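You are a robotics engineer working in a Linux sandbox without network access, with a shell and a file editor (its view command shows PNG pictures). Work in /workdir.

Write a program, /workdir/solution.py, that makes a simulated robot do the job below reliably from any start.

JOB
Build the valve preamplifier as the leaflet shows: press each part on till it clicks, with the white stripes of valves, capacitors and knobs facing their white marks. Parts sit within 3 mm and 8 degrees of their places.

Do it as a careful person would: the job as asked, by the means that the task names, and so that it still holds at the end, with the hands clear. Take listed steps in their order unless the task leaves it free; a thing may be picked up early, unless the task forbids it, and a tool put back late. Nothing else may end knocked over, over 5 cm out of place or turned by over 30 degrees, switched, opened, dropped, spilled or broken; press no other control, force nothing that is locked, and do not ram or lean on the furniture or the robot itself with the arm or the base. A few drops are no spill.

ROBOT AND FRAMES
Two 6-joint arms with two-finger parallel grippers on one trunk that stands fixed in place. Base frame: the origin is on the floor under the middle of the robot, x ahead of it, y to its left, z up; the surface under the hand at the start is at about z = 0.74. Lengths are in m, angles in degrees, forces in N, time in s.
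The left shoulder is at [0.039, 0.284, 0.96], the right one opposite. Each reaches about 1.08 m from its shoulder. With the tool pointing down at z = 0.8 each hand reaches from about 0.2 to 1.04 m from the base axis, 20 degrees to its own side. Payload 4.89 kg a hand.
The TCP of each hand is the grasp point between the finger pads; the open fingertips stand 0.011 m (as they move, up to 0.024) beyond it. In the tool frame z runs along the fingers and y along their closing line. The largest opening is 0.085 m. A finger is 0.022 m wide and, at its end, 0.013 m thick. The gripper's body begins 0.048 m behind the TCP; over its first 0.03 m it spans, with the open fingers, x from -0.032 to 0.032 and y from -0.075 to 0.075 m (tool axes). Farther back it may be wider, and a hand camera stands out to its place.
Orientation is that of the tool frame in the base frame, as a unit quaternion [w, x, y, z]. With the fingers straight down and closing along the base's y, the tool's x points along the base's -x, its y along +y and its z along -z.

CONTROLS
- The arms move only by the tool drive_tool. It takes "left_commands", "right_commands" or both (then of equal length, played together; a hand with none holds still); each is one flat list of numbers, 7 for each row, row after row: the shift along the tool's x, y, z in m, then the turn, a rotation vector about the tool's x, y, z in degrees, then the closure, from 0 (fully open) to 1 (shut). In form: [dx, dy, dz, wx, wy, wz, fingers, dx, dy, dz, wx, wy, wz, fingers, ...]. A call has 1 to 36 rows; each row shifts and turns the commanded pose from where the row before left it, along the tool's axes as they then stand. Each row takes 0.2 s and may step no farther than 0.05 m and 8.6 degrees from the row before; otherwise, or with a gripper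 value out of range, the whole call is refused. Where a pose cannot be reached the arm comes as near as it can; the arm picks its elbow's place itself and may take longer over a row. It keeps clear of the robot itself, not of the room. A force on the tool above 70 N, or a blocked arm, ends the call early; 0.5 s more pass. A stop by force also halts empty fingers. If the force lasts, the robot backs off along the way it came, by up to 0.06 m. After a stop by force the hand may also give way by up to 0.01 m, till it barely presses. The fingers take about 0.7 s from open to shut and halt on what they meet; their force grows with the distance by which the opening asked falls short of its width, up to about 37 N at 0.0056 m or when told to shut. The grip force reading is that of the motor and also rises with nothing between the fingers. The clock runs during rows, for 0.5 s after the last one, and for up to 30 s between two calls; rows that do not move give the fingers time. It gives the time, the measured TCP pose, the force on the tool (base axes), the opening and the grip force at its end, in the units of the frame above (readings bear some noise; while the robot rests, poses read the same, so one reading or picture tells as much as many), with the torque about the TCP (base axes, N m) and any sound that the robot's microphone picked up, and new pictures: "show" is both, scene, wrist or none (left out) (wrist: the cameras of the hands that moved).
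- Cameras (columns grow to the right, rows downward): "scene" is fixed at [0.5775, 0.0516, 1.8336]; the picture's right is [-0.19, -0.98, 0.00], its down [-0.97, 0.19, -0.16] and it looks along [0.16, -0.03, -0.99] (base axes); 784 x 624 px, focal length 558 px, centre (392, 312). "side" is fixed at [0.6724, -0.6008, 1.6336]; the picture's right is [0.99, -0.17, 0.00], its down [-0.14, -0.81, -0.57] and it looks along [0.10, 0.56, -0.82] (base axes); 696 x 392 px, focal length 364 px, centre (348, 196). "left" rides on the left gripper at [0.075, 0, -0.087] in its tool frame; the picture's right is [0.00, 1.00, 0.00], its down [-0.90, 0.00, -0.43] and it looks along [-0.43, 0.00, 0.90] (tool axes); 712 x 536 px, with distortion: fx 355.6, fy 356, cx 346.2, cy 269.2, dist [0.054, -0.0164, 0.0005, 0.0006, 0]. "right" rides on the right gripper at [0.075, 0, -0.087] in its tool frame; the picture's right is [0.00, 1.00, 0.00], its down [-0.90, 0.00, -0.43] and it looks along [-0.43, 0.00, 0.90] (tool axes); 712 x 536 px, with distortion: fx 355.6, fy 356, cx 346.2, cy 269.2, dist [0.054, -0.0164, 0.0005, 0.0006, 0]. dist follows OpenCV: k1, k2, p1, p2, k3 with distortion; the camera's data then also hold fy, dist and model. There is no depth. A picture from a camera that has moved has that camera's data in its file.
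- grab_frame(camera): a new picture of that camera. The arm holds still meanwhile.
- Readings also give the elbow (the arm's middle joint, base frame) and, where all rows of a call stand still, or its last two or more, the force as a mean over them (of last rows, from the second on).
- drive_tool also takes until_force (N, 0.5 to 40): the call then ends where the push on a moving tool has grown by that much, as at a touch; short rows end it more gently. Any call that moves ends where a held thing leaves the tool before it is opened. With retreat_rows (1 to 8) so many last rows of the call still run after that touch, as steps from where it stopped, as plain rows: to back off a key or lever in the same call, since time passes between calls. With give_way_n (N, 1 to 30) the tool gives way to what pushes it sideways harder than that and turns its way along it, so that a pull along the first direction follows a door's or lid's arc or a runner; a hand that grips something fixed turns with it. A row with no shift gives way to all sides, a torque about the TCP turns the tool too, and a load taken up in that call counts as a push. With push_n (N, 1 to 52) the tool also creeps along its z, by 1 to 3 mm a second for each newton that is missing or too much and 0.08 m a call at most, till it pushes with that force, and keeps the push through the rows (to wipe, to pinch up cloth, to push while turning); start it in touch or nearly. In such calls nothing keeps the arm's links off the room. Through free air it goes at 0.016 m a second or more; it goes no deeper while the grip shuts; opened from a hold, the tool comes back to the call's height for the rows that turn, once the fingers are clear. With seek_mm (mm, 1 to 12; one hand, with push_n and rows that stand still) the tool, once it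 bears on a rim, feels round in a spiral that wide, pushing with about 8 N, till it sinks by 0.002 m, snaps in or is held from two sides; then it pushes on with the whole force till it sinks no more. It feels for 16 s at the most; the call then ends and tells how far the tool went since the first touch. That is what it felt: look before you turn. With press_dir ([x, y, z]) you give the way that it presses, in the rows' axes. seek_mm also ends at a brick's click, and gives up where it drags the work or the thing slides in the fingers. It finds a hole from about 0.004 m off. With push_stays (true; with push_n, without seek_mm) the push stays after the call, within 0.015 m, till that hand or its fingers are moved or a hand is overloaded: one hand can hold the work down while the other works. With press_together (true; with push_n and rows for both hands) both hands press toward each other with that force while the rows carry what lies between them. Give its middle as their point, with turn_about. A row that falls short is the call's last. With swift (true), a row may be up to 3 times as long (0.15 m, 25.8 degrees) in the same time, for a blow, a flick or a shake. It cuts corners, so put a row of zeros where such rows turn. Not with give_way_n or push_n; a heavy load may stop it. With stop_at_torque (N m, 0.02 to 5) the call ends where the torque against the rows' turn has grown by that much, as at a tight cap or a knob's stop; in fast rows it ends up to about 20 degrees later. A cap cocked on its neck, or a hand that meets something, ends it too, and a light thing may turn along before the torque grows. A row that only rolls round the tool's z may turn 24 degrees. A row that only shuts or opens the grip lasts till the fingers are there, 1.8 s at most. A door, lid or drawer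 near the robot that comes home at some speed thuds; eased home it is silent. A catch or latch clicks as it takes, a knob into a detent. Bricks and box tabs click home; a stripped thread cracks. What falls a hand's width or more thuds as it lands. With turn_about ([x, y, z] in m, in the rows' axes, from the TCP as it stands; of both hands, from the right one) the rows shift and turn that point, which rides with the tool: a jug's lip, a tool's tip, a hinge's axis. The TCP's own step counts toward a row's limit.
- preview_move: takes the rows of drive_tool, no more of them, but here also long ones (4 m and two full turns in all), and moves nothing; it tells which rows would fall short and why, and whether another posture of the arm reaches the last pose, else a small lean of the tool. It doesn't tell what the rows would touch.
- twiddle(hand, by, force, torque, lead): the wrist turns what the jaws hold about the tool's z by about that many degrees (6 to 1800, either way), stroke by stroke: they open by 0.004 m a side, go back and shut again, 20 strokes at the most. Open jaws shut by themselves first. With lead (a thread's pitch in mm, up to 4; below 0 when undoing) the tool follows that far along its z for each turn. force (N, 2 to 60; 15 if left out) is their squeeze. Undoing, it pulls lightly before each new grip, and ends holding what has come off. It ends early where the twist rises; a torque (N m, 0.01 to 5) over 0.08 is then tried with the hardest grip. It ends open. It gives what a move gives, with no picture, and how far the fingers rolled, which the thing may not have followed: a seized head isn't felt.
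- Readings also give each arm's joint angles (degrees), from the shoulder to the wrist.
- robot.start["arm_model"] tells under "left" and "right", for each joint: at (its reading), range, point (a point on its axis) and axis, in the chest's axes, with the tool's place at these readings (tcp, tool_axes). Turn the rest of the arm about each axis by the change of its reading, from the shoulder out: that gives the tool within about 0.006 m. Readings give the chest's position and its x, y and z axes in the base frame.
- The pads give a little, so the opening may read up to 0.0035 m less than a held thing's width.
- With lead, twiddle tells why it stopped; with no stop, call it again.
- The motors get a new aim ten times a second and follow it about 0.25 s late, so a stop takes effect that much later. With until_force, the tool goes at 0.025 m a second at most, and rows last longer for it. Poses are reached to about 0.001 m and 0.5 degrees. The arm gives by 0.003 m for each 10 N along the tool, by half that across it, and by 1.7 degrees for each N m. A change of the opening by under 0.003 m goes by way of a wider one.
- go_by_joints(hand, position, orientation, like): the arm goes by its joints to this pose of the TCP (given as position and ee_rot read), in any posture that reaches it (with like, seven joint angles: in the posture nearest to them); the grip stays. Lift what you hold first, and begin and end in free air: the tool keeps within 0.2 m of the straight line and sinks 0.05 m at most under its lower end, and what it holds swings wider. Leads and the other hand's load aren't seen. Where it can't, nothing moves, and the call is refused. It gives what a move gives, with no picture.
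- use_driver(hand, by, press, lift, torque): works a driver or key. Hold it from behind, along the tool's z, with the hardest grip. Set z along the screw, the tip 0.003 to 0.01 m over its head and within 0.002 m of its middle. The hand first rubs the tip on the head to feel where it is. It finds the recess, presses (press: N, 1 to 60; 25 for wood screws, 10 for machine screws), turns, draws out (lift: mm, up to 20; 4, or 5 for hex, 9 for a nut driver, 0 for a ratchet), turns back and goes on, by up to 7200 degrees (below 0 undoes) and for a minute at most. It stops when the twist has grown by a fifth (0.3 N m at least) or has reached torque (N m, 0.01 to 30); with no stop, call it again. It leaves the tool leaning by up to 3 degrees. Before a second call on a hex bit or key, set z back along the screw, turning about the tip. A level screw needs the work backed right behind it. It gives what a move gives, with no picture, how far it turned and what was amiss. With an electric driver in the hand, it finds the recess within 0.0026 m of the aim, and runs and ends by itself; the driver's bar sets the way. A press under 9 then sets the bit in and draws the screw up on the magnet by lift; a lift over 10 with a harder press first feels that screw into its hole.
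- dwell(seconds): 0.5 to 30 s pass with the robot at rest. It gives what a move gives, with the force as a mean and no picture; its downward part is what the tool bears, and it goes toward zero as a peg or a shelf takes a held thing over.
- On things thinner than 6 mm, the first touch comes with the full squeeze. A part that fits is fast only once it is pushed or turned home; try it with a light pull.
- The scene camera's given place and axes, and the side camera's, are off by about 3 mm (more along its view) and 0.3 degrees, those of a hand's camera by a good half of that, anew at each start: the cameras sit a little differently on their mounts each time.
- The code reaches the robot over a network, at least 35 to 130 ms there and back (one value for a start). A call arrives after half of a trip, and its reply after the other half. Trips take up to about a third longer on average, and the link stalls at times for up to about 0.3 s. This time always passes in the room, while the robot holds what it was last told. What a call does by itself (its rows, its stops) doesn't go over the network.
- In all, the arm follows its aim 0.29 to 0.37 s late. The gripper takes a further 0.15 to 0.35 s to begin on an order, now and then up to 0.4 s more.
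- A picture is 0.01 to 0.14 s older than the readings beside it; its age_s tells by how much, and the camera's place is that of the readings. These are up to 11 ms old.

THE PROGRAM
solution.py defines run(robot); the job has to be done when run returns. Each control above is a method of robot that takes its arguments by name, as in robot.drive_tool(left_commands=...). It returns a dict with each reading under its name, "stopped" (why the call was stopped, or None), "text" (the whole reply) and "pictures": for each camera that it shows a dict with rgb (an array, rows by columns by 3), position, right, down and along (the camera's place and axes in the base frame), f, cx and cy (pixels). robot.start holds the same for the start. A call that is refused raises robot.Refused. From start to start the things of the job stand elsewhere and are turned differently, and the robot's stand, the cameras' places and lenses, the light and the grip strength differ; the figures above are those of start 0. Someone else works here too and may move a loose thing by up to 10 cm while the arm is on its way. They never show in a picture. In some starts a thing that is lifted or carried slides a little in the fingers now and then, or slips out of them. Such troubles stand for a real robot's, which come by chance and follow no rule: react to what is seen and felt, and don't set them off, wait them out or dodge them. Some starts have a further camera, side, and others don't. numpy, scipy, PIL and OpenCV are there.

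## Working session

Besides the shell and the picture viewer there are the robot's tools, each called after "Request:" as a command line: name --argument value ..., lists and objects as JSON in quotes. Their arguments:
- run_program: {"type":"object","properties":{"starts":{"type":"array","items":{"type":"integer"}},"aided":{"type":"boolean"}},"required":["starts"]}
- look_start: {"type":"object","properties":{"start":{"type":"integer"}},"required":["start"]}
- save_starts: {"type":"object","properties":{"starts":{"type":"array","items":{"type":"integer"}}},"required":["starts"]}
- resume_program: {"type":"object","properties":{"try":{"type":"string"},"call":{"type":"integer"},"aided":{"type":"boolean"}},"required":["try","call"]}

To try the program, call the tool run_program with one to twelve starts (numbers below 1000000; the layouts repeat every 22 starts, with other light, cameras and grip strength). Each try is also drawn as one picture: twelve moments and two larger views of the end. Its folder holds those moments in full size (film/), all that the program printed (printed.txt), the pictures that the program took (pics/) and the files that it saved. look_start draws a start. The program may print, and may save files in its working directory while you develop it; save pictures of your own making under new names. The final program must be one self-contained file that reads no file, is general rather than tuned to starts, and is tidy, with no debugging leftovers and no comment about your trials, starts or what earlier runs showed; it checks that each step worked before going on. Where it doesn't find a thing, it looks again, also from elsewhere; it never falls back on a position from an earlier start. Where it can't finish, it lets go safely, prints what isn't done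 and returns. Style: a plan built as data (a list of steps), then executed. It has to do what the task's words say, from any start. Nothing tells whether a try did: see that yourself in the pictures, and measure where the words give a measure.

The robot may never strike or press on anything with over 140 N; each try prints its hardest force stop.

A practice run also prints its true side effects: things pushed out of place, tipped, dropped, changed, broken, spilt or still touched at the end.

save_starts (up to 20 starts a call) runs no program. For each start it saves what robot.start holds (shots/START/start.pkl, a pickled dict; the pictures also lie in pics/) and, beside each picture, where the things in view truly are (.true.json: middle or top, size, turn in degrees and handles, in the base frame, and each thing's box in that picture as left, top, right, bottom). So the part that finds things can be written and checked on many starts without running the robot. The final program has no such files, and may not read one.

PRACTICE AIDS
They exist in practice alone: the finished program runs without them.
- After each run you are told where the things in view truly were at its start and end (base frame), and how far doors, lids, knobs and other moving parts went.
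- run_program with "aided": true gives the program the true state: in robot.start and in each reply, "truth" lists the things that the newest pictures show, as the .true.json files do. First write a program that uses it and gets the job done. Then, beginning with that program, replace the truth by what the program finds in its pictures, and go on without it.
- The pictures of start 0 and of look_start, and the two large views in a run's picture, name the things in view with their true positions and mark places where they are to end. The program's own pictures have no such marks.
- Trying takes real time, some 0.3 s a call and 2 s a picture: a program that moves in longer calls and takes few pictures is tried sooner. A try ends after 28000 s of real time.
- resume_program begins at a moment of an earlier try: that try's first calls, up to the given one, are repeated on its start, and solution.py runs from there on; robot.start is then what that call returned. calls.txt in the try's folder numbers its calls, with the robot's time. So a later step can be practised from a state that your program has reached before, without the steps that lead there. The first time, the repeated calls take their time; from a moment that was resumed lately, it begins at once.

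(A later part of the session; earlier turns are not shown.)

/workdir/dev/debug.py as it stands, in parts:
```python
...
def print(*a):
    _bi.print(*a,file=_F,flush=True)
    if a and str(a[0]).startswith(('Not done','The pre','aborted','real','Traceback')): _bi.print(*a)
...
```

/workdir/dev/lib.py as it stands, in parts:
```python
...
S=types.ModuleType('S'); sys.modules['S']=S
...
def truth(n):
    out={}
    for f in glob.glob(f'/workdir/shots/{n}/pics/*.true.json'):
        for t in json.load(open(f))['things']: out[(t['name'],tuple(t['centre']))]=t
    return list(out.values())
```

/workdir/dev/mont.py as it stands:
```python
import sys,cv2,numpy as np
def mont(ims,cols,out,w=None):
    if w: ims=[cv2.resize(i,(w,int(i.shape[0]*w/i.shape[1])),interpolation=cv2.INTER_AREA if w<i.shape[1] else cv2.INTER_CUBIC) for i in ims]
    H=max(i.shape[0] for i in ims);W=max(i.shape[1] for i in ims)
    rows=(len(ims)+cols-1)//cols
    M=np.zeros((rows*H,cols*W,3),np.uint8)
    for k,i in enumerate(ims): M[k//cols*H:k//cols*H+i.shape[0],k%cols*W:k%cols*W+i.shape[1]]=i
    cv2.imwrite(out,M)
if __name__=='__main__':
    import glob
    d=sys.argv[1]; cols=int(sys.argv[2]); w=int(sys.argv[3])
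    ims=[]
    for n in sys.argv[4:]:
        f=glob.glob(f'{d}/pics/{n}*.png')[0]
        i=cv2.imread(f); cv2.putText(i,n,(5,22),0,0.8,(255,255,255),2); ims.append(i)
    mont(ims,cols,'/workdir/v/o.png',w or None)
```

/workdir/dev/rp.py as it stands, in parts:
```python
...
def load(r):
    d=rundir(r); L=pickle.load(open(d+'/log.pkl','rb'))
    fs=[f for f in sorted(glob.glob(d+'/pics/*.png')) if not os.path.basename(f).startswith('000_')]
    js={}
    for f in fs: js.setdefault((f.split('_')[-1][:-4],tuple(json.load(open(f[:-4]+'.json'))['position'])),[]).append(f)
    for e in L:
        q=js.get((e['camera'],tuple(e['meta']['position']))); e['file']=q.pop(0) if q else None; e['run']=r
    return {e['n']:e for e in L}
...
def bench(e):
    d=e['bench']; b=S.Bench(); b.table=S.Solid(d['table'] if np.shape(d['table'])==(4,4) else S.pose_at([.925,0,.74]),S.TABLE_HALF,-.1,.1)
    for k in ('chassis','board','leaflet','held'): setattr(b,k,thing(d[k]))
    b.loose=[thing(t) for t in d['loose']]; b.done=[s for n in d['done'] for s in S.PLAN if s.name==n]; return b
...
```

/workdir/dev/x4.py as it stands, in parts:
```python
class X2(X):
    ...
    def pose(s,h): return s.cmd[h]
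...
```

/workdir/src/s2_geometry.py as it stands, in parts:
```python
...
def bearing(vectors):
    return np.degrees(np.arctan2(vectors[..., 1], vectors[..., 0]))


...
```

```bash
cd /workdir; cat src/s7_arm.py src/s8_builder.py
```

```text
# ------------------------------------------------------------------ driving an arm

STRIDE, SWIVEL, MOST_ROWS = 0.046, 8.0, 36       # the most that a row shifts and turns, and rows to a call
TOUCH = 4.0                                      # the force at which a guarded move ends


def paced(effort):
    """Shares of a way, one for each row, that begin and end gently; 'effort' is its length in full rows."""
    count = int(np.ceil(effort)) + 2
    speeds = np.minimum(np.minimum(np.arange(count) + 1, count - np.arange(count)), 3)
    return np.cumsum(speeds) / speeds.sum()


def between(start, goal, shares):
    """Poses on the straight way from one pose to another."""
    twist = Rotation.from_matrix(start[:3, :3].T @ goal[:3, :3]).as_rotvec()
    return pose_at(start[:3, 3] + shares[:, None] * (goal[:3, 3] - start[:3, 3]),
                   start[:3, :3] @ Rotation.from_rotvec(shares[:, None] * twist).as_matrix())


def effort_of(start, goal):
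    return np.max(np.array(difference(start, goal)) / (STRIDE, SWIVEL))


class Arm:
    """One arm with its gripper and its camera."""

    def __init__(self, robot, hand):
        self.robot, self.hand = robot, hand
        self.mount = self.wood = None          # what is known of its camera
        self.leg = self.load = None            # the carry that it is on, and the part's pose in the tool's frame
        self.has_clicked = False
        self.read(robot.start)
        self.opening = self.width

    def read(self, reply):
        w, x, y, z = reply[f'{self.hand}_ee_rot']
        self.pose = pose_at(reply[f'{self.hand}_position'], Rotation.from_quat([x, y, z, w]).as_matrix())
        self.joints = np.delete(reply[f'{self.hand}_joint angles'], 2)
        self.width, self.force = reply[f'{self.hand}_width'], np.array(reply[f'{self.hand}_contact_force'])
        self.has_clicked |= any(sound in str(reply.get('heard')) for sound in ('snap', 'click'))

    @property
    def is_parked(self):
        return difference(self.pose, parking(self.hand))[0] < 0.02

    def follow(self, poses, **options):
        """Drives the tool through the poses, a row to each; tells whether it went all the way."""
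        steps = inverse(np.array([self.pose, *poses[:-1]])) @ poses
        closure = np.clip(1.0 - self.opening / FULL_OPENING, 0.0, 1.0)
        rows = np.c_[steps[:, :3, 3], Rotation.from_matrix(steps[:, :3, :3]).as_rotvec(degrees=True), np.full(len(steps), closure)]
        for first in range(0, len(rows), MOST_ROWS):
            reply = self.robot.drive_tool(**{f'{self.hand}_commands': rows[first:first + MOST_ROWS].ravel().tolist()}, **options)
            self.read(reply)
            if reply['stopped']:
                return False
        return True

    def glide(self, goal, **options):
        """Moves the tool straight to a pose; tells whether it went all the way."""
        return self.follow(between(self.pose, goal, paced(effort_of(self.pose, goal))), **options)

    def feel_down(self, goal):
        """Moves slowly to a pose, or till the tool touches something; tells how far above the pose it ends."""
        count = int(np.ceil(max(2.0 * effort_of(self.pose, goal), 1.0)))
        self.follow(between(self.pose, goal, np.arange(1, count + 1) / count), until_force=TOUCH)
        return self.pose[2, 3] - goal[2, 3]

    def come_down(self, goal):
        """Feels its way down to a pose from right above it."""
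        above = shifted(goal, (self.pose[2, 3] - goal[2, 3]) * Z)
        if np.any(np.array(difference(self.pose, above)) > (0.0025, 3.0)):
            self.glide(above)
        return self.feel_down(goal)

    def rise(self):
        self.glide(shifted(self.pose, HOVER * Z))

    def settle(self, goal):
        """Takes out what is left of a move's error."""
        for _ in range(3):
            if np.all(np.array(difference(self.pose, goal)) < (0.0009, 0.6)):
                break
            self.follow([goal])

    def travel(self, goal, solids):
        """Moves through free air, round the solids."""
        load = self.leg and np.vstack([solid.skin(0.02) for solid in Thing(self.leg.part.kind, self.load).solids()])
        path = plan_path(self.hand, self.pose, goal, max(self.width, self.opening), solids, load)
        tools = forward_kinematics(self.hand, path)[0]
        efforts = np.cumsum([0.0] + [effort_of(*pair) + 1e-6 for pair in zip(tools, tools[1:])])
        joints = np.stack([np.interp(paced(efforts[-1]) * efforts[-1], efforts, column) for column in path.T], axis=1)
        has_arrived = self.follow([*forward_kinematics(self.hand, joints)[0], goal])
        if not has_arrived or np.any(np.array(difference(self.pose, goal)) > (0.008, 3.0)):
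            raise Setback(f'the {self.hand} arm was stopped on its way')

    def set_opening(self, opening):
        self.opening = opening
        self.follow([self.pose])

    def is_closed_on(self, grip):
        return -0.0045 < self.width - grip.width < 0.003

    def push_home(self, force):
        """Presses straight down; where the part bears on a rim, the hand feels round for the hole."""
        self.follow([self.pose], push_n=force, seek_mm=5.0, press_dir=(-self.pose[2, :3]).tolist())

    def look(self):
        picture = self.robot.grab_frame(camera=self.hand)['pictures'][self.hand]
        wood, share = wood_colour(picture['rgb'])
        if share > 0.1 or self.wood is None:
            self.wood = wood
        view = View(picture, np.zeros(6) if self.mount is None else self.mount, self.wood)
        view.screens = gripper_solids(self.pose, self.width)
        return view
# ------------------------------------------------------------------ doing the job

ATTEMPTS, MOST_LEGS, MOST_LOOKS = 6, 10, 3
MOST_SLIDE = 0.025         # how much lower than it was gripped a part may come to hang
SWEEP = [(x, y) for row, y in enumerate(np.linspace(0.5, -0.6, 6)) for x in (0.70, 0.95)[::(-1) ** row]]


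class Builder:
    """Carries out the plan."""

    def __init__(self, robot):
        self.robot, self.bench = robot, Bench()
        self.arms = {hand: Arm(robot, hand) for hand in SIDES}
        self.scene_mount = np.zeros(6)

    def build(self, plan):
        if self.persist(self.prepare):
            for step in plan:
                if step.after in ('', *(done.name for done in self.bench.done)):
                    self.persist(self.fit, step)
        self.persist(self.park)
        left = [step.name for step in plan if step not in self.bench.done]
        print('Not done: ' + ', '.join(left) if left else 'The preamplifier is built.')

    def persist(self, task, *arguments):
        """Does a task; after a setback it frees the hands, takes stock and tries again. Tells whether it worked."""
        for attempt in range(ATTEMPTS):
            try:
                if attempt:
                    self.survey()
                task(*arguments)
                return True
            except (Setback, Impasse, self.robot.Refused) as trouble:
                print(f'Setback: {trouble}')
                for arm in self.arms.values():
                    self.let_go(arm)
                if isinstance(trouble, Impasse):
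                    break
        return False

    # -------------------------------------------------------------- moving about

    def park(self, but=None):
        for hand, arm in self.arms.items():
            if hand != but and not arm.is_parked:
                arm.travel(parking(hand), self.bench.solids())

    def go(self, hand, tool, opening=0.0):
        """Brings a hand to a pose, with the other one out of the way."""
        self.park(but=hand)
        arm = self.arms[hand]
        if not arm.leg:
            arm.opening = opening
        arm.travel(tool, self.bench.solids())
        return arm

    # -------------------------------------------------------------- looking

    def prepare(self):
        if not self.bench.chassis:
            self.survey()
        for hand in ('right', 'left'):
            if self.arms[hand].mount is None:
                self.calibrate(hand)
        for part in sorted(self.bench.loose, key=lambda part: -part.centre[1]):
            self.inspect(part)

    def survey(self):
        """Looks at the whole table from above, with the arms out of the way."""
        self.park()
        view = View(self.robot.grab_frame(camera='scene')['pictures']['scene'], self.scene_mount)
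        self.bench.find_furnishings(view)
        if not self.bench.chassis:
            raise Setback('the chassis is not in sight')
        self.bench.observe(view, is_thorough=True)

    def look_down_on(self, hand, target, distance, roll=0.0):
        """A steep view of a point, with the wrist rolled about so far."""
        tools, joints, eyes = look_poses(hand, target, (distance,), self.bench.solids())
        if not len(tools):
            raise Setback(f'the {hand} hand cannot get a view')
        costs = np.abs(joints[:, 5] - roll) + 2.0 * np.abs(angle_between(eyes - target, Z) - 20.0) + 0.3 * np.abs(joints[:, 4] - 90.0)
        return self.go(hand, tools[costs.argmin()], FULL_OPENING).look()

    def calibrate(self, hand):
        """Works out how a hand's camera sits on its mount, and where the chassis is, from three looks at it."""
        bench, chassis = self.bench, self.bench.chassis
        views = [self.look_down_on(hand, chassis.pose[:3, 3] + DECK * Z, 0.22, roll * SIDES[hand]) for roll in (-110.0, 0.0, 110.0)]
        pose, mount = fit_chassis(views, chassis.pose, bench.solids(chassis), reach=0.016)
        if pose is None:
            bench.chassis = None
            raise Setback('the print on the chassis is not where it should be')
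        self.arms[hand].mount = mount
        if chassis.seen_from > CLOSE:
            error = pose[:3, 3] - chassis.pose[:3, 3]
            self.scene_mount[:3] += error @ bench.overview.pose[:3, :3]
            for thing in (bench.board, bench.leaflet, *bench.loose):
                if thing and thing.seen_from > 0.5:
                    thing.pose = shifted(thing.pose, error)
        chassis.pose, chassis.seen_from = pose, 0.22
        for view in views:
            bench.observe(view)

    def locate_chassis(self, view, hand):
        """Brings the chassis's pose up to date, where a hand's view shows enough of its print."""
        chassis, solids = self.bench.chassis, self.bench.solids(self.bench.chassis)
        if landmarks_in_sight(view, chassis.pose, solids).sum() >= 15:
            pose = fit_chassis([view], chassis.pose, solids, self.arms[hand].mount, 0.004 if chassis.seen_from < CLOSE else 0.016)[0]
            chassis.seen_from = np.inf if pose is None else 0.22
            if pose is None:
                raise Setback('the chassis is not where it was')
            chassis.pose = pose

    def inspect(self, part):
        """Looks at a part from close by till its place, its top and its stripe are known, or no look helps."""
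        while part in self.bench.loose and len(part.looks) < MOST_LOOKS and not part.is_known:
            look = plan_look(self.bench, part, {hand: (arm.joints, not arm.is_parked) for hand, arm in self.arms.items()})
            if not look:
                break
            hand, tool, eye = look
            part.looks.append(eye)
            self.bench.observe(self.go(hand, tool, FULL_OPENING).look())
        if part.blank_sides and not part.knows_face:
            part.pose = spun(part.pose, bearing(unseen_sides(part).sum(axis=0)))

    def find(self, kind):
        """The loose parts of a kind, each seen from close by; searches the table where there is none."""
        for place in (None, *SWEEP, None):
            parts = None
            while parts != self.bench.loose_of(kind):
                parts = self.bench.loose_of(kind)
                for part in parts:
                    self.inspect(part)
            if parts:
                return parts
            if place:
                self.bench.observe(self.look_down_on(nearer_hand(place), np.array([*place, TABLE]), 0.30), is_thorough=True)
            else:
                self.survey()
        raise Impasse(f'no {kind.name} is to be found')

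    # -------------------------------------------------------------- handling the parts

    def fit(self, step):
        """Brings a part to its seat, in as many carries as that takes."""
        if self.bench.chassis.seen_from > CLOSE:
            middle = self.bench.chassis.pose[:3, 3] + DECK * Z
            self.locate_chassis(self.look_down_on(nearer_hand(middle), middle, 0.22), nearer_hand(middle))
        for _ in range(MOST_LEGS):
            if self.bench.board and np.isinf(self.bench.board.seen_from):
                self.survey()
            leg = choose_leg(self.bench, self.find(step.kind), step)
            try:
                if self.pick(leg):
                    self.deliver(self.arms[leg.hand], step)
            except Setback:
                leg.part.setbacks += 1
                raise
            if step in self.bench.done:
                return
        raise Setback(f'{step.name} takes too many carries')

    def pick(self, leg):
        """Grips the leg's part and lifts it; tells False where a last look shows that the plan no longer holds."""
        bench, part, grip, planned = self.bench, leg.part, leg.grip, leg.part.pose
        arm = self.go(leg.hand, shifted(part.pose @ grip.tool, HOVER * Z), grip.width + SLACK)
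        bench.observe(arm.look())
        tool = part.pose @ grip.tool
        if (part not in bench.loose or np.any(np.array(difference(planned, part.pose)) > (0.006, 8.0))
                or (leg.is_last and not part.knows_face)
                or not is_accessible(leg.hand, tool, grip.width, bench.solids(part))):
            return False
        if arm.come_down(tool) > 0.003:
            part.forget()
            raise Setback(f'the fingers met something on the way down to the {part.kind.name}')
        arm.settle(tool)
        arm.set_opening(0.0)
        if not arm.is_closed_on(grip):
            arm.set_opening(max(grip.width, arm.width) + SLACK)
            part.forget()
            raise Setback(f'the fingers did not close on the {part.kind.name}')
        arm.leg, arm.load = leg, pose_at(local(arm.pose, tool[:3, 3]) * [1.0, 0.0, 1.0]) @ inverse(grip.tool)
        bench.loose.remove(part)
        bench.held = part
        arm.rise()
        return True

    def deliver(self, arm, step):
        """Carries the held part to its leg's goal, which moves along with the chassis or the board under it."""
        bench, leg, kind = self.bench, arm.leg, arm.leg.part.kind
        self.carry(arm, leg.goal)
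        view = arm.look()
        angle = turn_in_hand(view, kind, arm.pose @ arm.load) if leg.is_last and kind.is_marked else 0.0
        view.screens += Thing(kind, arm.pose @ arm.load).solids()
        base = next((slab for slab in bench.slabs() if slab.is_under(leg.goal[:3, 3])), None)
        before = base and base.pose
        bench.observe(view)
        if leg.is_last:
            self.locate_chassis(view, arm.hand)
        elif base and np.isinf(base.seen_from):
            raise Setback(f'the {base.kind.name} is not where it was')
        goal = base.pose @ inverse(before) @ leg.goal if base else leg.goal
        if abs(angle) > 4.0:
            arm.load = spun(arm.load, angle)
            if not is_accessible(arm.hand, goal @ inverse(arm.load), leg.grip.width, bench.solids()):
                raise Setback(f'the {kind.name} has turned in the fingers')
        if leg.is_last:
            self.press(arm, goal, step)
        elif self.put_down(arm, goal):
            self.leave(arm, goal)
        else:
            raise Setback(f'the {kind.name} does not come to rest')

    def carry(self, arm, goal):
        if arm.is_closed_on(arm.leg.grip):
            self.go(arm.hand, shifted(goal @ inverse(arm.load), HOVER * Z))
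        if not arm.is_closed_on(arm.leg.grip):
            raise Setback(f'the {arm.leg.part.kind.name} has left the fingers')

    def lower(self, arm, goal, entry=0.011):
        """Brings the held part down on a place till it touches; tells how far above the place it then is."""
        tool = goal @ inverse(arm.load)
        if arm.come_down(shifted(tool, (entry + 0.003) * Z)) < 0.002:
            arm.settle(shifted(tool, (entry + 0.003) * Z))
            arm.feel_down(shifted(tool, -0.012 * Z))
        return arm.pose[2, 3] - tool[2, 3]

    def put_down(self, arm, goal):
        """Lowers the held part on a resting place, feeling for a hole where there is one; tells whether it rests there."""
        height = self.lower(arm, goal)
        if arm.leg.part.kind.pins and goal[2, 2] > 0.98 and self.bench.board and self.bench.board.is_under(goal[:3, 3]):
            if 0.005 < height < 0.016:
                arm.push_home(8.0)
            return abs((arm.pose @ arm.load)[2, 3] - goal[2, 3]) < 0.007
        return -0.010 < height < MOST_SLIDE

    def press(self, arm, seat, step):
        """Presses the held part on till it clicks."""
        arm.has_clicked = False
        if self.lower(arm, seat, step.kind.entry) < step.kind.entry + MOST_SLIDE:
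            for force in (18.0, 26.0):
                if not arm.has_clicked and arm.is_closed_on(arm.leg.grip):
                    arm.push_home(force)
        if not arm.has_clicked:
            self.bench.chassis.seen_from = np.inf
            raise Setback(f'{step.name} did not click')
        self.bench.done.append(step)
        self.release(arm)

    def leave(self, arm, goal):
        """Leaves the held part where it has come to rest."""
        part = arm.leg.part
        part.pose = shifted(goal, ((arm.pose @ arm.load)[:3, 3] - goal[:3, 3]) * [1.0, 1.0, 0.0])
        part.looks, part.blank_sides, part.spread = [], [], 0.002 ** 2 * np.eye(2)
        self.bench.loose.append(part)
        self.release(arm)

    def release(self, arm):
        arm.set_opening(arm.leg.grip.width + SLACK)
        arm.leg = self.bench.held = None
        arm.rise()

    def let_go(self, arm):
        """Frees a hand after a setback: a part that it still holds goes back to where it came from."""
        if arm.pose[2, 3] < TABLE + 0.18:
            arm.rise()
        for _ in range(ATTEMPTS):
            if not arm.leg or arm.width < 0.01:
                break
            part = arm.leg.part
            try:
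                self.go(arm.hand, shifted(part.pose @ inverse(arm.load), HOVER * Z))
            except Setback:
                continue
            self.put_down(arm, part.pose)
            self.leave(arm, part.pose)
            part.forget()
        if arm.leg and arm.width < 0.01:
            arm.leg = self.bench.held = None


def nearer_hand(place):
    return 'left' if place[1] > 0.0 else 'right'


def run(robot):
    Builder(robot).build(PLAN)
```

```bash
cd /workdir; cat dev/debug.py dev/rp.py dev/ed.py dev/lg.sh dev/lib.py; ls runs/010_start55; ls runs/010_start55/pics | wc -l; df -h . | tail -1
```

```text
# ---- development logger (never part of the final program)
import pickle as _pk, time as _tm, traceback as _tb
_MOST=7; _LOG=[]; _T0=_tm.time(); _ST={'n':0,'clock':0,'truth':[],'b':None,'pic':None,'tsim':0.}
_NM={'valve':'valve','shield':'valve shield','green transformer':'transformer','yellow transformer':'transformer','capacitor':'capacitor','black knob':'large knob','red knob':'small knob'}
def _r(a,k=1000,d=1): return (np.asarray(a)*k).round(d).tolist()
import builtins as _bi
_F=open('log.txt','w')
def print(*a):
    _bi.print(*a,file=_F,flush=True)
    if a and str(a[0]).startswith(('Not done','The pre','aborted','real','Traceback')): _bi.print(*a)
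def _p(*a): print('%3d %5.0f'%(_ST['n'],_ST['clock']),*a)
def _snap(b):
    f=lambda t: t and dict(kind=t.kind.name,pose=t.pose.copy(),seen_from=t.seen_from,knows_top=t.knows_top,knows_face=t.knows_face,blank_sides=list(t.blank_sides),looks=list(t.looks),setbacks=t.setbacks,spread=t.spread)
    return dict(chassis=f(b.chassis),board=f(b.board),leaflet=f(b.leaflet),held=f(b.held),loose=[f(t) for t in b.loose],done=[s.name for s in b.done],table=b.table and b.table.pose)
def _err(kind,pose):
    c=apply(pose,[0,0,(kind.height-kind.pins)/2]); T=[t for t in _ST['truth'] if t['name']==_NM[kind.name]]
    if not T: return ''
    t=min(T,key=lambda t:length(c-t['centre']))
    if length(c-t['centre'])>.04: return 'notruth'
    return 'err%s yaw%.0f tilt%.0f/%.0f'%(_r(c-t['centre'],1000,0),wrapped(bearing(pose[:3,0])-t['yaw']-(90 if 'knob' in kind.name else -90)),angle_between(pose[:3,2],Z),t['tilt'])
class _Robot:
    def __init__(s,r): s.r=r; s.start=r.start; s.Refused=r.Refused
    def drive_tool(s,**k):
        t=_tm.time(); x=s.r.drive_tool(**k); _ST['tsim']+=_tm.time()-t; _ST['n']+=1; _ST['clock']=x['clock']; h='left' if 'left_commands' in k else 'right'
        if (x['stopped'] and 'changed by as much' not in x['stopped']) or x.get('heard') or 'push_n' in k:
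            _p('   ',h[0],'push' if 'push_n' in k else '',(x['stopped'] or '').split(':',1)[-1].split(';')[0][:90].replace(' it sank and bears again, or is held from two sides','ok'),x.get('heard') or '','F',x[h+'_contact_force'],'w',x[h+'_width'],*[l.split(':')[1] for l in x['text'].split('\n') if 'since the first touch' in l])
        return x
    def grab_frame(s,camera):
        t=_tm.time(); x=s.r.grab_frame(camera=camera); _ST['tsim']+=_tm.time()-t; _ST['n']+=1; _ST['truth']=x.get('truth') or []
        B=_ST['b']; a=B.arms.get(camera)
        _LOG.append(dict(n=_ST['n'],camera=camera,meta={k:v for k,v in x['pictures'][camera].items() if k!='rgb'},truth=_ST['truth'],bench=_snap(B.bench),by=[f.name for f in _tb.extract_stack()[-4:-1]],
            arm=a and dict(pose=a.pose,width=a.width,mount=a.mount,wood=a.wood,load=a.load if a.leg else None),scene_mount=B.scene_mount.copy()))
        return x
def _wrap(owner,name,before=None,after=None):
    f=owner[name] if isinstance(owner,dict) else getattr(owner,name)
    def g(*a,**k):
        c=before and before(*a,**k); out=f(*a,**k)
        if after: after(out,c,*a,**k)
        return out
    owner.__setitem__(name,g) if isinstance(owner,dict) else setattr(owner,name,g)
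def _d(t): return '%s%s%s'%(t.kind.name,_r(t.centre,1,3),'' if t.is_upright else 'L')
def _obs(out,old,b,view,**k):
    ch=['-'+_d(t) for t in old if t not in b.loose]+['+'+_d(t) for t in b.loose if t not in old]
    if ch: _p('  seen',*(ch if len(ch)<8 else [len(ch),'missing',[k.name for k in KINDS if b.missing(k)>0]]))
_wrap(Bench,'observe',lambda b,*a,**k:list(b.loose),_obs)
_wrap(Builder,'calibrate',None,lambda o,c,B,h:_p('calib',h,_r(B.arms[h].mount),_r(B.bench.chassis.pose[:2,3],1,4),round(float(bearing(B.bench.chassis.pose[:3,0])),2)))
_wrap(Builder,'prepare',None,lambda o,c,B:_p('prepared; unknown:',[(_d(t),round(float(t.seen_from),2),t.knows_top,t.knows_face) for t in B.bench.loose if not t.is_known],'real %.0f'%(_tm.time()-_T0)))
_wrap(globals(),'choose_leg',None,lambda l,c,b,p,s:_p(s.name+':',_d(l.part),l.hand,'tilt %.0f'%angle_between(l.grip.tool[:3,2],-Z),'h %.0f'%(1000*l.grip.tool[2,3]),'w %.0f'%(1000*l.grip.width),'seat' if l.is_last else 'to %s%s'%(_r(l.goal[:3,3],1,3),'' if l.goal[2,2]>.9 else 'L'),'cost %.1f'%l.cost))
def _loc(o,c,B,view,hand):
    p=B.bench.chassis.pose; a=B.arms[hand]
    if length(p[:2,3]-c[:2,3])>.0018: _p('   chassis',_r(p[:2,3]-c[:2,3]),'%.2f'%wrapped(bearing(p[:3,0])-bearing(c[:3,0])),'n',landmarks_in_sight(view,p,B.bench.solids(B.bench.chassis)).sum())
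_wrap(Builder,'locate_chassis',lambda B,*a:B.bench.chassis.pose,_loc)
_wrap(Builder,'lower',lambda B,a,*r:_err(a.leg.part.kind,a.pose@a.load),lambda o,c,B,a,*r:_p('   lowered %.1f'%(1000*o),c))
def _rel(B,a):
    if a.leg.part not in B.bench.loose: _p('   seated',_r((a.pose@a.load)[:3,3]-B.bench.seat(B.bench.done[-1])[:3,3]))
_wrap(Builder,'release',_rel)
_wrap(globals(),'turn_in_hand',None,lambda o,c,*a:abs(o)>4 and _p('   turned in hand %.1f'%o))
def _bd(o,c,b,v):
    if b.board and c<np.inf and b.board.seen_from==np.inf: _p('   board lost')
_wrap(Bench,'revisit_board',lambda b,v:b.board and b.board.seen_from,_bd)
class _Abort(Exception): pass
def _lg(B,a):
    if a.hand=='left':
        _ST['sb']=_ST.get('sb',0)+1; _p('   state',[(h[0],_r(x.pose[:3,3],1,3),_r(x.joints,1,0),x.width) for h,x in B.arms.items() if not x.is_parked])
        if _ST['sb']>_MOST: raise _Abort()
_wrap(Builder,'let_go',_lg)
def _sweep(B,h,t,d,*a):
    if d==.30:
        _ST['sw']=_ST.get('sw',0)+1
        if _ST['sw']>12: raise _Abort()
_wrap(Builder,'look_down_on',_sweep)
def run(robot):
    B=_ST['b']=Builder(_Robot(robot))
    try: B.build(PLAN[_FIRST:_LAST])
    except _Abort: print('aborted by the logger')
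    except Exception: print(_tb.format_exc()[-1500:])
    print('real %.0f in robot calls %.0f pictures %d'%(_tm.time()-_T0,_ST['tsim'],len(_LOG)))
    _pk.dump(_LOG,open('log.pkl','wb'))
"""replay helpers: entries of a run's log with their pictures"""
from lib import *
import cv2,time,os
from mont import mont
KIND={k.name:k for k in (*S.KINDS,S.CHASSIS,S.BOARD,S.LEAFLET)}
NM={'valve':'valve','shield':'valve shield','green transformer':'transformer','yellow transformer':'transformer','capacitor':'capacitor','black knob':'large knob','red knob':'small knob'}
def rundir(r): return glob.glob('/workdir/runs/%03d_start%d'%r if isinstance(r,tuple) else '/workdir/runs/%03d_*'%r)[0]
def load(r):
    d=rundir(r); L=pickle.load(open(d+'/log.pkl','rb'))
    fs=[f for f in sorted(glob.glob(d+'/pics/*.png')) if not os.path.basename(f).startswith('000_')]
    js={}
    for f in fs: js.setdefault((f.split('_')[-1][:-4],tuple(json.load(open(f[:-4]+'.json'))['position'])),[]).append(f)
    for e in L:
        q=js.get((e['camera'],tuple(e['meta']['position']))); e['file']=q.pop(0) if q else None; e['run']=r
    return {e['n']:e for e in L}
def thing(d):
    if not d: return None
    t=S.Thing(KIND[d['kind']],d['pose'].copy())
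    for k in ('seen_from','knows_top','knows_face','setbacks'): setattr(t,k,d[k])
    t.spread=d.get('spread',t.spread); t.blank_sides=list(d['blank_sides']); t.looks=list(d['looks']); return t
def bench(e):
    d=e['bench']; b=S.Bench(); b.table=S.Solid(d['table'] if np.shape(d['table'])==(4,4) else S.pose_at([.925,0,.74]),S.TABLE_HALF,-.1,.1)
    for k in ('chassis','board','leaflet','held'): setattr(b,k,thing(d[k]))
    b.loose=[thing(t) for t in d['loose']]; b.done=[s for n in d['done'] for s in S.PLAN if s.name==n]; return b
def view(e,L=None):
    p=dict(e['meta'],rgb=cv2.imread(e['file'])[...,::-1]); a=e['arm']
    if not a: return S.View(p,e['scene_mount'])
    m=a['mount']
    if m is None: m=next((x['arm']['mount'] for x in (L or {}).values() if x['camera']==e['camera'] and x['arm']['mount'] is not None),np.zeros(6))
    w,sh=S.wood_colour(p['rgb']); v=S.View(p,m,w if sh>.1 or a['wood'] is None else a['wood']); v.screens=S.gripper_solids(a['pose'],a['width']); return v
def tthing(t,k):
    R=S.turn(S.Z,t['yaw']+(90 if 'knob' in k.name else -90))
    if t['tilt']>20: R=R@S.turn(S.Y,t['tilt'])@S.turn(S.Z,90)
    return S.Thing(k,S.pose_at(np.array(t['centre'])-R[:,2]*(k.height-k.pins)/2,R),.2,knows_top=True,knows_face=True)
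def crop(v,c,half=.06,size=240,outlines=(),text=None):
    """enlarged crop round a world point, with outlines [(kind,pose,colour)]"""
    px=v.project(np.array(c)); h=half*v.scale(np.array(c)); k=size/(2*h)
    M=np.array([[k,0,size/2-k*px[0]],[0,k,size/2-k*px[1]]]); im=cv2.warpAffine(v.rgb[...,::-1].astype(np.uint8),M,(size,size),flags=cv2.INTER_CUBIC)
    for kind,pose,col in outlines:
        for p in S.Outline(v,kind,pose).pixels@M[:,:2].T+M[:,2]: cv2.circle(im,(int(round(p[0])),int(round(p[1]))),1 if size>300 else 0,col,-1)
    if text: cv2.putText(im,text,(3,13),0,.42,(0,0,0),3); cv2.putText(im,text,(3,13),0,.42,(255,255,255),1)
    return im
def sheet(ims,cols,out='/workdir/v/o.png'):
    ims=ims+[np.zeros_like(ims[0])]*(-len(ims)%cols); cv2.imwrite(out,np.vstack([np.hstack(ims[i:i+cols]) for i in range(0,len(ims),cols)]))

def nearest_truth(e,k,c,r=.04):
    ts=[t for t in e['truth'] if t['name']==NM[k.name] and S.length(np.array(t['centre'])-c)<r]
    return min(ts,key=lambda t:S.length(np.array(t['centre'])-c)) if ts else None
def held_crop(e,L,size=300):
    k=KIND[e['bench']['held']['kind']]; P=e['arm']['pose']@e['arm']['load']
    return crop(view(e,L),S.apply(P,[0,0,k.height/2]),.04,size,[(k,P,(0,255,0))],str(e['n']))
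def part_crops(L,ns,k,xy,size=250,half=.05):
    out=[]
    for n in ns:
        e=L[n]; b=bench(e); v=view(e,L); ps=[p for p in b.loose if p.kind is k and S.length(p.centre[:2]-xy)<.04]
        c=ps[0].centre if ps else np.array([*xy,.755])
        if not v.sees(c[None])[0] or S.length(c-v.eye)>.33: continue
        t=nearest_truth(e,k,c); ol=[]
        if ps:
            ol=[(k,ps[0].pose.copy(),(0,255,0))]; sh=b.revisit(v,ps[0]); p=ps[0]
            print(n,e['by'][1],'d %.2f'%S.length(c-v.eye),'top',p.knows_top,'face',p.knows_face,'axis',p.pose[:3,2].round(2),'err',t and (1000*(S.apply(p.pose,[0,0,(k.height-k.pins)/2])-t['centre'])).round().tolist(),t and (t['yaw'],t['tilt']))
            if sh: ol.append((k,p.pose,(255,0,255)))
        out.append(crop(v,c,half,size,ol,str(n)))
    return out
def sub(p,a,b,n=1):
    p='/workdir/src/'+[f for f in __import__('os').listdir('/workdir/src') if f.startswith(p)][0]
    s=open(p).read(); assert a in s,(p,a); assert n==0 or s.count(a)==n,(p,a,s.count(a)); open(p,'w').write(s.replace(a,b))
def block(p,start,end,new):
    p='/workdir/src/'+[f for f in __import__('os').listdir('/workdir/src') if f.startswith(p)][0]
    s=open(p).read(); i=s.index(start); j=s.index(end,i+1) if end else len(s); open(p,'w').write(s[:i]+new+s[j:])
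#!/bin/bash
# anomalies of a try's log, with the leg that they belong to
f=/workdir/runs/$(printf %03d $1)_start$2/log.txt
echo "== $2"
awk '/ cost /{leg=$0; shown=0; next} /seated|push ok snap|calib|seen 1[34] missing|as was asked snap|^real|unknown: \[\]/{next} /lowered/{low=$0; next} /  state /{next} /   chassis/{next} {if(!shown&&leg)print leg; shown=1; if(low&&/push|Setback/)print low; low=""; print}' $f | sed 's/the fingers //; s/  */ /g' | cut -c1-${W:-150} | uniq | head -${3:-60}
"""dev helper: loads src/*.py into one namespace"""
import glob,pickle,json,sys,types
import numpy as np
sys.path.insert(0,'/workdir/dev')
S=types.ModuleType('S'); sys.modules['S']=S
for f in sorted(glob.glob('/workdir/src/s*.py')):
    exec(compile(open(f).read(),f,'exec'),S.__dict__)
def start(n): return pickle.load(open(f'/workdir/shots/{n}/start.pkl','rb'))
def truth(n):
    out={}
    for f in glob.glob(f'/workdir/shots/{n}/pics/*.true.json'):
        for t in json.load(open(f))['things']: out[(t['name'],tuple(t['centre']))]=t
    return list(out.values())
calls.txt
film
film.png
log.pkl
log.txt
pics
printed.txt
solution.py
140
/dev/vda        252G  2.8G   79G   4% /
```

View /workdir/start0/pics/000_scene.png

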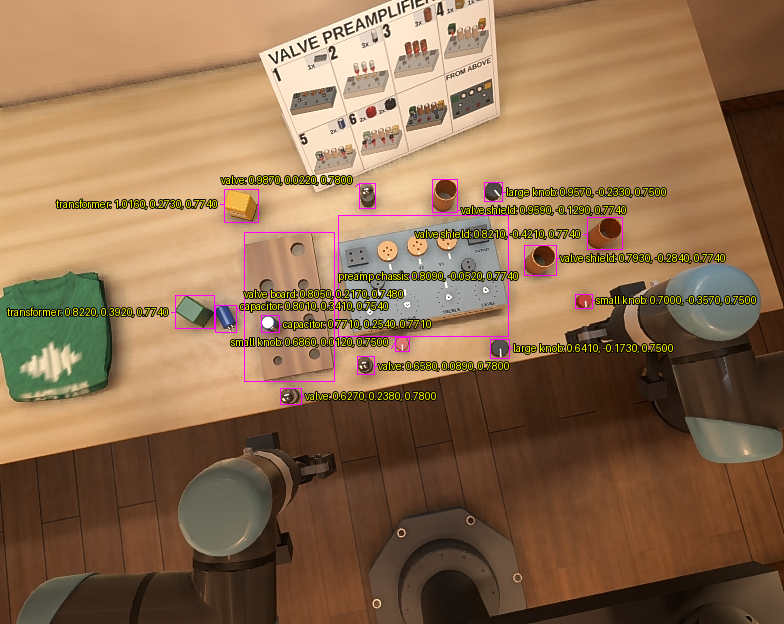

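```bash
cd /workdir; for s in 55 56 49; do W=170 dev/lg.sh 10 $s 70; done
```

```text
== 55
 41 114 prepared; unknown: [('valve[0.772, 0.092, 0.791]', 0.17, True, False)] real 208
 41 114 valve V2: valve[0.656, 0.017, 0.786] right tilt 0 h 50 w 30 seat cost 0.5
 52 144 lowered 10.2 err[1.0, 1.0, 0.0] yaw-1 tilt0/0
 53 162 r push F [0.9, -1.3, 7.4] w 0.0283 [-0.002, -0.0046, 0.0]
 54 179 r push F [-1.2, -1.1, 8.3] w 0.0283 [-0.0048, 0.0029, 0.0]
Setback: valve V2 did not click
159 440 shield V1: shield[0.973, -0.438, 0.774] right tilt 15 h 62 w 44 seat cost 0.2
166 456 r the held thing left the tool F [-0.8, 0.6, 0.6] w 0.0
Setback: the shield has left the fingers
169 462 seen +shield[0.906, -0.376, 0.774]
171 469 shield V1: shield[0.916, -0.376, 0.774] right tilt 0 h 62 w 44 seat cost 0.1
Setback: did not close on the shield
196 533 shield V3: shield[0.921, -0.38, 0.774] right tilt 0 h 62 w 44 seat cost 0.1
194 530 lowered -0.8 err[0.0, -1.0, 0.0] yaw-69 tilt0/0
Setback: did not close on the shield
209 564 shield V3: shield[0.922, -0.379, 0.774] right tilt 0 h 62 w 44 seat cost 0.1
Setback: did not close on the shield
224 598 seen -shield[0.921, -0.379, 0.774]
226 603 seen +shield[0.939, -0.378, 0.762]L
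241 647 shield V3: shield[0.68, -0.44, 0.762]L right tilt 30 h 61 w 44 seat cost 0.8
249 665 r the held thing left the tool thud F [-1.4, -1.1, -0.6] w 0.0001
Setback: the right arm was stopped on its way
252 670 seen +shield[0.765, -0.405, 0.774]
254 677 shield V3: shield[0.766, -0.405, 0.774] right tilt 0 h 62 w 44 seat cost 0.1
Setback: did not close on the shield
263 700 seen -shield[0.766, -0.405, 0.774] +shield[0.75, -0.44, 0.774]
267 712 shield V3: shield[0.748, -0.444, 0.774] right tilt 0 h 62 w 44 seat cost 0.1
Setback: did not close on the shield
aborted by the logger
== 56
 39 112 prepared; unknown: [('valve[0.63, -0.047, 0.786]', 0.21, True, False), ('valve[0.96, -0.008, 0.786]', 0.25, True, False)] real 195
182 481 transformer OUTPUT: yellow transformer[0.699, 0.34, 0.78] right tilt 30 h 44 w 37 seat cost 0.4
195 515 lowered 14.1 err[0.0, -1.0, 3.0] yaw180 tilt0/4
196 524 r push ok F [-1.4, -1.0, 0.3] w 0.038 [0.002, -0.0005, -0.0042]
197 532 r push ok F [-0.6, 0.0, 0.8] w 0.038 [-0.0011, -0.001, -0.0009]
Setback: transformer OUTPUT did not click
210 566 transformer OUTPUT: yellow transformer[0.692, 0.333, 0.78] right tilt 30 h 44 w 37 seat cost 0.4
212 571 seen -yellow transformer[0.692, 0.333, 0.78]
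214 578 seen +yellow transformer[0.692, 0.325, 0.78]
216 586 transformer OUTPUT: yellow transformer[0.7, 0.339, 0.78] right tilt 30 h 44 w 37 seat cost 0.5
219 597 seen -yellow transformer[0.7, 0.339, 0.78]
221 604 seen +yellow transformer[0.692, 0.324, 0.78]
223 611 transformer OUTPUT: yellow transformer[0.697, 0.337, 0.78] right tilt 30 h 44 w 37 seat cost 0.4
226 622 seen -yellow transformer[0.697, 0.337, 0.78]
228 629 seen +yellow transformer[0.692, 0.324, 0.78]
230 636 transformer OUTPUT: yellow transformer[0.7, 0.338, 0.78] right tilt 30 h 44 w 37 seat cost 0.4
233 647 seen -yellow transformer[0.7, 0.338, 0.78]
235 655 seen +yellow transformer[0.692, 0.322, 0.78]
237 662 transformer OUTPUT: yellow transformer[0.697, 0.335, 0.78] right tilt 30 h 44 w 37 seat cost 0.4
249 695 lowered 10.7 err[0.0, 3.0, 12.0] yaw-50 tilt0/90
250 712 r push F [1.9, -1.0, 5.4] w 0.0379 [-0.003, -0.0046, 0.0001]
251 729 r push F [-0.3, -3.8, 6.3] w 0.0379 [-0.0051, 0.0024, 0.0001]
Setback: transformer OUTPUT did not click
264 762 transformer OUTPUT: yellow transformer[0.691, 0.331, 0.78] right tilt 30 h 44 w 37 seat cost 0.4
273 784 lowered 63.9 err[0.0, -4.0, 11.0] yaw-23 tilt0/90
Setback: transformer OUTPUT did not click
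288 826 transformer OUTPUT: yellow transformer[0.701, 0.337, 0.78] right tilt 30 h 44 w 37 seat cost 0.4
301 859 lowered 10.7 err[-0.0, 7.0, 11.0] yaw78 tilt0/90
302 876 r push F [-1.4, -3.3, 6.9] w 0.038 [-0.0044, 0.0027, 0.0]
303 893 r push F [1.3, -2.9, 5.3] w 0.038 [-0.0023, -0.0055, -0.0001]
Setback: transformer OUTPUT did not click
315 924 transformer OUTPUT: yellow transformer[0.692, 0.33, 0.78] right tilt 30 h 44 w 37 seat cost 0.4
317 929 seen -yellow transformer[0.692, 0.33, 0.78]
319 936 seen +yellow transformer[0.694, 0.322, 0.78]
321 943 transformer OUTPUT: yellow transformer[0.699, 0.334, 0.78] right tilt 30 h 44 w 37 seat cost 0.4
333 975 lowered 10.4 err[-0.0, 3.0, 12.0] yaw94 tilt0/90
334 993 r push F [-1.2, -3.4, 6.1] w 0.0381 [-0.0051, 0.0025, -0.0001]
335 1010 r push pop F [3.3, 0.0, 5.0] w 0.0381 [0.0005, -0.0056, 0.0]
Setback: transformer OUTPUT did not click
347 1041 transformer OUTPUT: yellow transformer[0.693, 0.329, 0.78] right tilt 30 h 44 w 37 seat cost 0.4
349 1045 seen -yellow transformer[0.693, 0.329, 0.78]
351 1052 seen +yellow transformer[0.695, 0.322, 0.78]
353 1060 transformer OUTPUT: yellow transformer[0.703, 0.335, 0.78] right tilt 30 h 44 w 37 seat cost 0.4
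356 1071 seen -yellow transformer[0.703, 0.335, 0.78]
358 1079 seen +yellow transformer[0.696, 0.32, 0.78]
360 1087 transformer OUTPUT: yellow transformer[0.701, 0.332, 0.78] right tilt 30 h 44 w 37 seat cost 0.4
374 1122 lowered 10.4 err[-0.0, 3.0, 11.0] yaw-52 tilt0/90
375 1139 r push F [-0.9, -1.1, 3.2] w 0.0381 [-0.0046, 0.0035, 0.0]
376 1156 r push F [0.7, -3.4, 5.2] w 0.0381 [-0.0051, 0.003, 0.0]
Setback: transformer OUTPUT did not click
399 1209 right capacitor: capacitor[0.678, 0.025, 0.753]L right tilt 60 h 33 w 26 seat cost 4.4
412 1237 lowered 9.6 err[-1.0, -0.0, 1.0] yaw-3 tilt0/2
413 1241 r push ok F [0.9, -0.3, 1.0] w 0.0262 [-0.0015, -0.0011, -0.006]
457 1352 knob LEVEL: black knob[0.979, -0.208, 0.75] right tilt 15 h 31 w 34 seat cost 0.8
Not done: transformer OUTPUT
== 49
 41 106 prepared; unknown: [('capacitor[0.641, 0.061, 0.753]L', 0.21, True, False), ('capacitor[0.667, 0.223, 0.753]L', 0.21, True, False), ('valve[0.724, 0.281, 0.786]',
140 364 transformer INPUT: green transformer[0.879, 0.308, 0.78] left tilt 0 h 44 w 45 to [0.7, 0.34, 0.751] cost 3.5
147 385 l the held thing left the tool F [0.4, 0.8, -0.5] w 0.0
Setback: the green transformer has left the fingers
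150 390 seen +green transformer[0.879, 0.307, 0.78]
164 426 transformer INPUT: green transformer[0.7, 0.339, 0.78] right tilt 30 h 44 w 37 seat cost 0.4
173 451 r the held thing left the tool thud F [-1.1, 1.9, 0.6] w 0.0
Setback: the right arm was stopped on its way
175 456 seen +green transformer[0.653, 0.236, 0.78]
180 477 transformer INPUT: green transformer[0.652, 0.243, 0.78] right tilt 0 h 45 w 37 seat cost 0.4
190 503 lowered 10.6 err[-2.0, 12.0, 12.0] yaw11 tilt0/90
191 520 r push F [-1.4, -2.4, 5.6] w 0.0381 [-0.005, 0.003, -0.0007]
192 537 r push F [2.8, -1.2, 5.7] w 0.0381 [-0.0021, -0.0054, -0.0004]
Setback: transformer INPUT did not click
204 570 transformer INPUT: green transformer[0.651, 0.239, 0.78] right tilt 15 h 44 w 37 seat cost 0.3
219 601 lowered 10.5 err[-2.0, 15.0, 12.0] yaw-149 tilt0/90
220 619 r push F [-2.5, -2.2, 4.7] w 0.038 [-0.005, 0.0028, -0.0004]
221 636 r push F [-1.8, -4.7, 7.1] w 0.038 [-0.0049, 0.0019, -0.0005]
Setback: transformer INPUT did not click
235 669 transformer INPUT: green transformer[0.652, 0.24, 0.78] right tilt 15 h 44 w 37 seat cost 0.3
245 695 lowered 14.3 err[-1.0, 14.0, 15.0] yaw-177 tilt0/88
246 712 r push F [0.7, -3.1, 6.1] w 0.0383 [-0.0057, 0.0, -0.0009]
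247 729 r push F [-1.2, -3.0, 6.3] w 0.0383 [-0.0052, 0.0029, -0.0005]
Setback: transformer INPUT did not click
256 749 transformer OUTPUT: yellow transformer[0.939, 0.113, 0.785] left tilt 45 h 42 w 37 seat cost 1.1
277 793 seen -green transformer[0.653, 0.239, 0.78]
280 805 seen +green transformer[0.654, 0.234, 0.78]
311 887 right capacitor: capacitor[0.677, 0.204, 0.753]L left tilt 90 h 16 w 53 to [0.7, 0.459, 0.753]L cost 17.2
308 881 lowered 9.0 err[0.0, 0.0, 0.0] yaw-1 tilt0/0
Setback: did not close on the capacitor
343 1016 right capacitor: capacitor[0.701, 0.481, 0.753]L left tilt 45 h 38 w 26 to [0.723, 0.171, 0.756] cost 6.7
339 1008 lowered -0.2 err[2.0, 0.0, -0.0] yaw-84 tilt90/90
Setback: met something on the way down to the capacitor
aborted by the logger
```

```bash
cd /workdir; head -30 runs/010_start55/log.txt | cut -c1-200; cat > /tmp/a.py <<'E'
import sys; sys.path.insert(0,'/workdir/dev')
from rp import *
L=load((10,55))
for n in sorted(L):
    if 30<n<80:
        e=L[n]; t=[t for t in e['truth'] if 'chassis' in t['name']]
        b=bench(e)
        print(n,e['by'],e['camera'],t and (t[0]['centre'],t[0]['yaw']),b.chassis.pose[:2,3].round(4),round(float(S.bearing(b.chassis.pose[:3,0])),2),b.chassis.seen_from)
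E
python3 /tmp/a.py
```

```text
  3     7   seen 14 missing []
  9    27 calib right [1.3, 1.2, -4.5, -2.7, 1.9, -1.1] [0.7941, -0.1297] -89.96
 16    49 calib left [0.8, 1.0, -2.2, 0.8, 2.3, -2.0] [0.7932, -0.1307] -89.82
 41   114 prepared; unknown: [('valve[0.772, 0.092, 0.791]', 0.17, True, False)] real 208
 41   114 valve V2: valve[0.656, 0.017, 0.786] right tilt 0 h 50 w 30 seat cost 0.5
 52   144    lowered 10.2 err[1.0, 1.0, 0.0] yaw-1 tilt0/0
 53   162     r push   F [0.9, -1.3, 7.4] w 0.0283  [-0.002, -0.0046, 0.0]
 54   179     r push   F [-1.2, -1.1, 8.3] w 0.0283  [-0.0048, 0.0029, 0.0]
Setback: valve V2 did not click
 54   179    state [('r', [0.839, -0.132, 0.87], [11.0, 54.0, 51.0, 105.0, 90.0, 11.0], 0.0283)]
 58   191    lowered -0.1 notruth
 71   224 valve V2: valve[0.987, 0.04, 0.786] left tilt 30 h 49 w 30 seat cost 0.6
 83   255    lowered 4.8 err[0.0, 1.0, 0.0] yaw-1 tilt1/1
 84   263     l push ok snap F [-0.3, 0.7, 0.5] w 0.0281  [0.0035, 0.0005, -0.0045]
 84   263    seated [2.1, 0.7, 0.0]
 86   266 valve V1: valve[0.773, 0.093, 0.791] left tilt 0 h 50 w 30 to [0.68, 0.4, 0.751] cost 3.9
 88   270 valve V1: valve[0.772, 0.091, 0.791] right tilt 0 h 50 w 30 seat cost 0.4
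101   303    lowered 3.5 err[-0.0, 0.0, -0.0] yaw1 tilt0/0
102   306     r push ok snap F [-0.4, -0.2, -1.1] w 0.0283  [0.0002, 0.0002, -0.0044]
102   306    seated [0.5, -0.3, -0.5]
104   309 valve V3: valve[0.655, 0.017, 0.786] left tilt 30 h 29 w 30 to [0.68, 0.4, 0.751] cost 4.4
118   341    lowered -0.1 err[-0.0, -0.0, -0.0] yaw-12 tilt0/1
127   365 valve V3: valve[0.679, 0.399, 0.786] right tilt 45 h 48 w 30 seat cost 0.8
141   395    lowered 4.8 err[-1.0, -1.0, -0.0] yaw-1 tilt0/1
142   407     r push ok snap F [1.0, -0.8, -0.2] w 0.0278  [-0.0026, 0.0003, -0.0046]
142   407    seated [-0.8, -0.8, -0.2]
144   410 shield V2: shield[0.656, -0.24, 0.774] right tilt 0 h 62 w 44 seat cost 0.1
157   437     r   the force on the tool changed by as much as was asked snap F [-0.5, 0.3, -0.9] w 0.0435
157   437    lowered -0.8 err[-1.0, -1.0, 1.0] yaw149 tilt0/1
157   437    seated [0.3, -0.9, -0.8]
31 ['prepare', 'inspect', 'look'] right ([0.795, -0.13, 0.774], -90.0) [ 0.7932 -0.1307] -89.82 0.22
34 ['prepare', 'inspect', 'look'] left ([0.795, -0.13, 0.774], -90.0) [ 0.7932 -0.1307] -89.82 0.22
36 ['prepare', 'inspect', 'look'] left ([0.795, -0.13, 0.774], -90.0) [ 0.7932 -0.1307] -89.82 0.22
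39 ['prepare', 'inspect', 'look'] right ([0.795, -0.13, 0.774], -90.0) [ 0.7932 -0.1307] -89.82 0.22
41 ['prepare', 'inspect', 'look'] right ([0.795, -0.13, 0.774], -90.0) [ 0.7932 -0.1307] -89.82 0.22
43 ['fit', 'pick', 'look'] right ([0.795, -0.13, 0.774], -90.0) [ 0.7932 -0.1307] -89.82 0.22
50 ['fit', 'deliver', 'look'] right ([0.795, -0.13, 0.774], -90.0) [ 0.7932 -0.1307] -89.82 0.22
62 ['build', 'persist', 'survey'] scene ([0.795, -0.13, 0.774], -90.0) [ 0.794  -0.1296] -89.96 inf
64 ['g', 'look_down_on', 'look'] right ([0.795, -0.13, 0.774], -90.0) [ 0.794  -0.1296] -89.96 1.1233493233199234
66 ['find', 'inspect', 'look'] right ([0.795, -0.13, 0.774], -90.0) [ 0.7946 -0.1302] -89.95 0.22
68 ['find', 'inspect', 'look'] right ([0.795, -0.13, 0.774], -90.0) [ 0.7946 -0.1302] -89.95 0.22
71 ['find', 'inspect', 'look'] left ([0.795, -0.13, 0.774], -90.0) [ 0.7946 -0.1302] -89.95 0.22
73 ['fit', 'pick', 'look'] left ([0.795, -0.13, 0.774], -90.0) [ 0.7946 -0.1302] -89.95 0.22
```

```bash
cd /workdir; cat > /tmp/a.py <<'E'
import sys; sys.path.insert(0,'/workdir/dev')
from lib import *
from collections import Counter
c=Counter()
for n in range(22):
    T=truth(n)
    for t in T: c[t['name']]+=1
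    print(n,[(t['name'],t['centre'],t.get('size'),t['yaw']) for t in T if t['name'] not in ('valve','valve shield','transformer','capacitor','large knob','small knob','preamp chassis','valve board') and 'leaf' not in t['name']])
print(c)
E
python3 /tmp/a.py | cut -c1-200; grep -c "left the tool" runs/010*/log.txt | sed 's/runs.010_start//; s/.log.txt//' | tr '\n' ' '; grep -h "lowered" runs/010*/log.txt | awk '{print $4}' | sort -n | tr '\n' ' '
```

```text
0 []
1 []
2 []
3 []
4 []
5 []
6 []
7 []
8 []
9 []
10 []
11 []
12 []
13 []
14 []
15 []
16 []
17 []
18 []
19 []
20 []
21 []
Counter({'valve': 66, 'valve shield': 66, 'transformer': 44, 'capacitor': 44, 'large knob': 44, 'small knob': 44, 'preamp chassis': 22, 'valve board': 18})
45:0 46:0 48:0 49:2 50:1 51:0 53:0 54:0 55:2 56:0 60:0 63:1 -2.9 -1.3 -1.2 -1.2 -1.1 -1.1 -1.0 -1.0 -1.0 -1.0 -1.0 -1.0 -1.0 -1.0 -1.0 -0.9 -0.9 -0.9 -0.9 -0.8 -0.8 -0.8 -0.8 -0.8 -0.8 -0.8 -0.8 -0.8 -0.8 -0.8 -0.8 -0.8 -0.8 -0.7 -0.7 -0.7 -0.7 -0.7 -0.7 -0.7 -0.7 -0.7 -0.7 -0.7 -0.6 -0.6 -0.5 -0.5 -0.3 -0.3 -0.3 -0.3 -0.2 -0.2 -0.2 -0.2 -0.2 -0.2 -0.1 -0.1 -0.1 -0.1 -0.1 -0.1 -0.1 -0.0 -0.0 0.0 0.0 0.1 0.1 0.1 0.1 0.2 0.2 0.2 0.2 0.3 0.3 0.3 0.3 0.3 0.4 0.4 0.6 0.8 0.8 0.8 0.9 0.9 1.2 1.3 1.4 1.8 2.3 2.3 3.1 3.1 3.5 4.0 4.0 4.0 4.1 4.1 4.2 4.3 4.3 4.5 4.6 4.6 4.7 4.8 4.8 5.0 5.4 5.5 6.0 7.2 7.4 7.4 7.5 7.7 7.8 8.2 8.2 8.8 8.8 9.0 9.0 9.0 9.1 9.1 9.2 9.3 9.3 9.3 9.4 9.4 9.4 9.5 9.5 9.6 9.6 9.6 9.8 9.8 9.8 9.9 9.9 10.0 10.0 10.1 10.2 10.2 10.3 10.3 10.3 10.3 10.3 10.4 10.4 10.4 10.4 10.4 10.4 10.5 10.5 10.5 10.5 10.5 10.5 10.5 10.5 10.5 10.6 10.6 10.6 10.6 10.6 10.6 10.6 10.6 10.6 10.6 10.6 10.6 10.7 10.7 10.7 10.7 10.7 10.9 10.9 10.9 11.7 11.9 11.9 12.1 12.3 12.4 12.6 12.7 12.7 12.9 12.9 14.0 14.1 14.1 14.3 14.8 16.1 16.1 16.2 16.2 18.3 18.6 18.8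 63.9 
```

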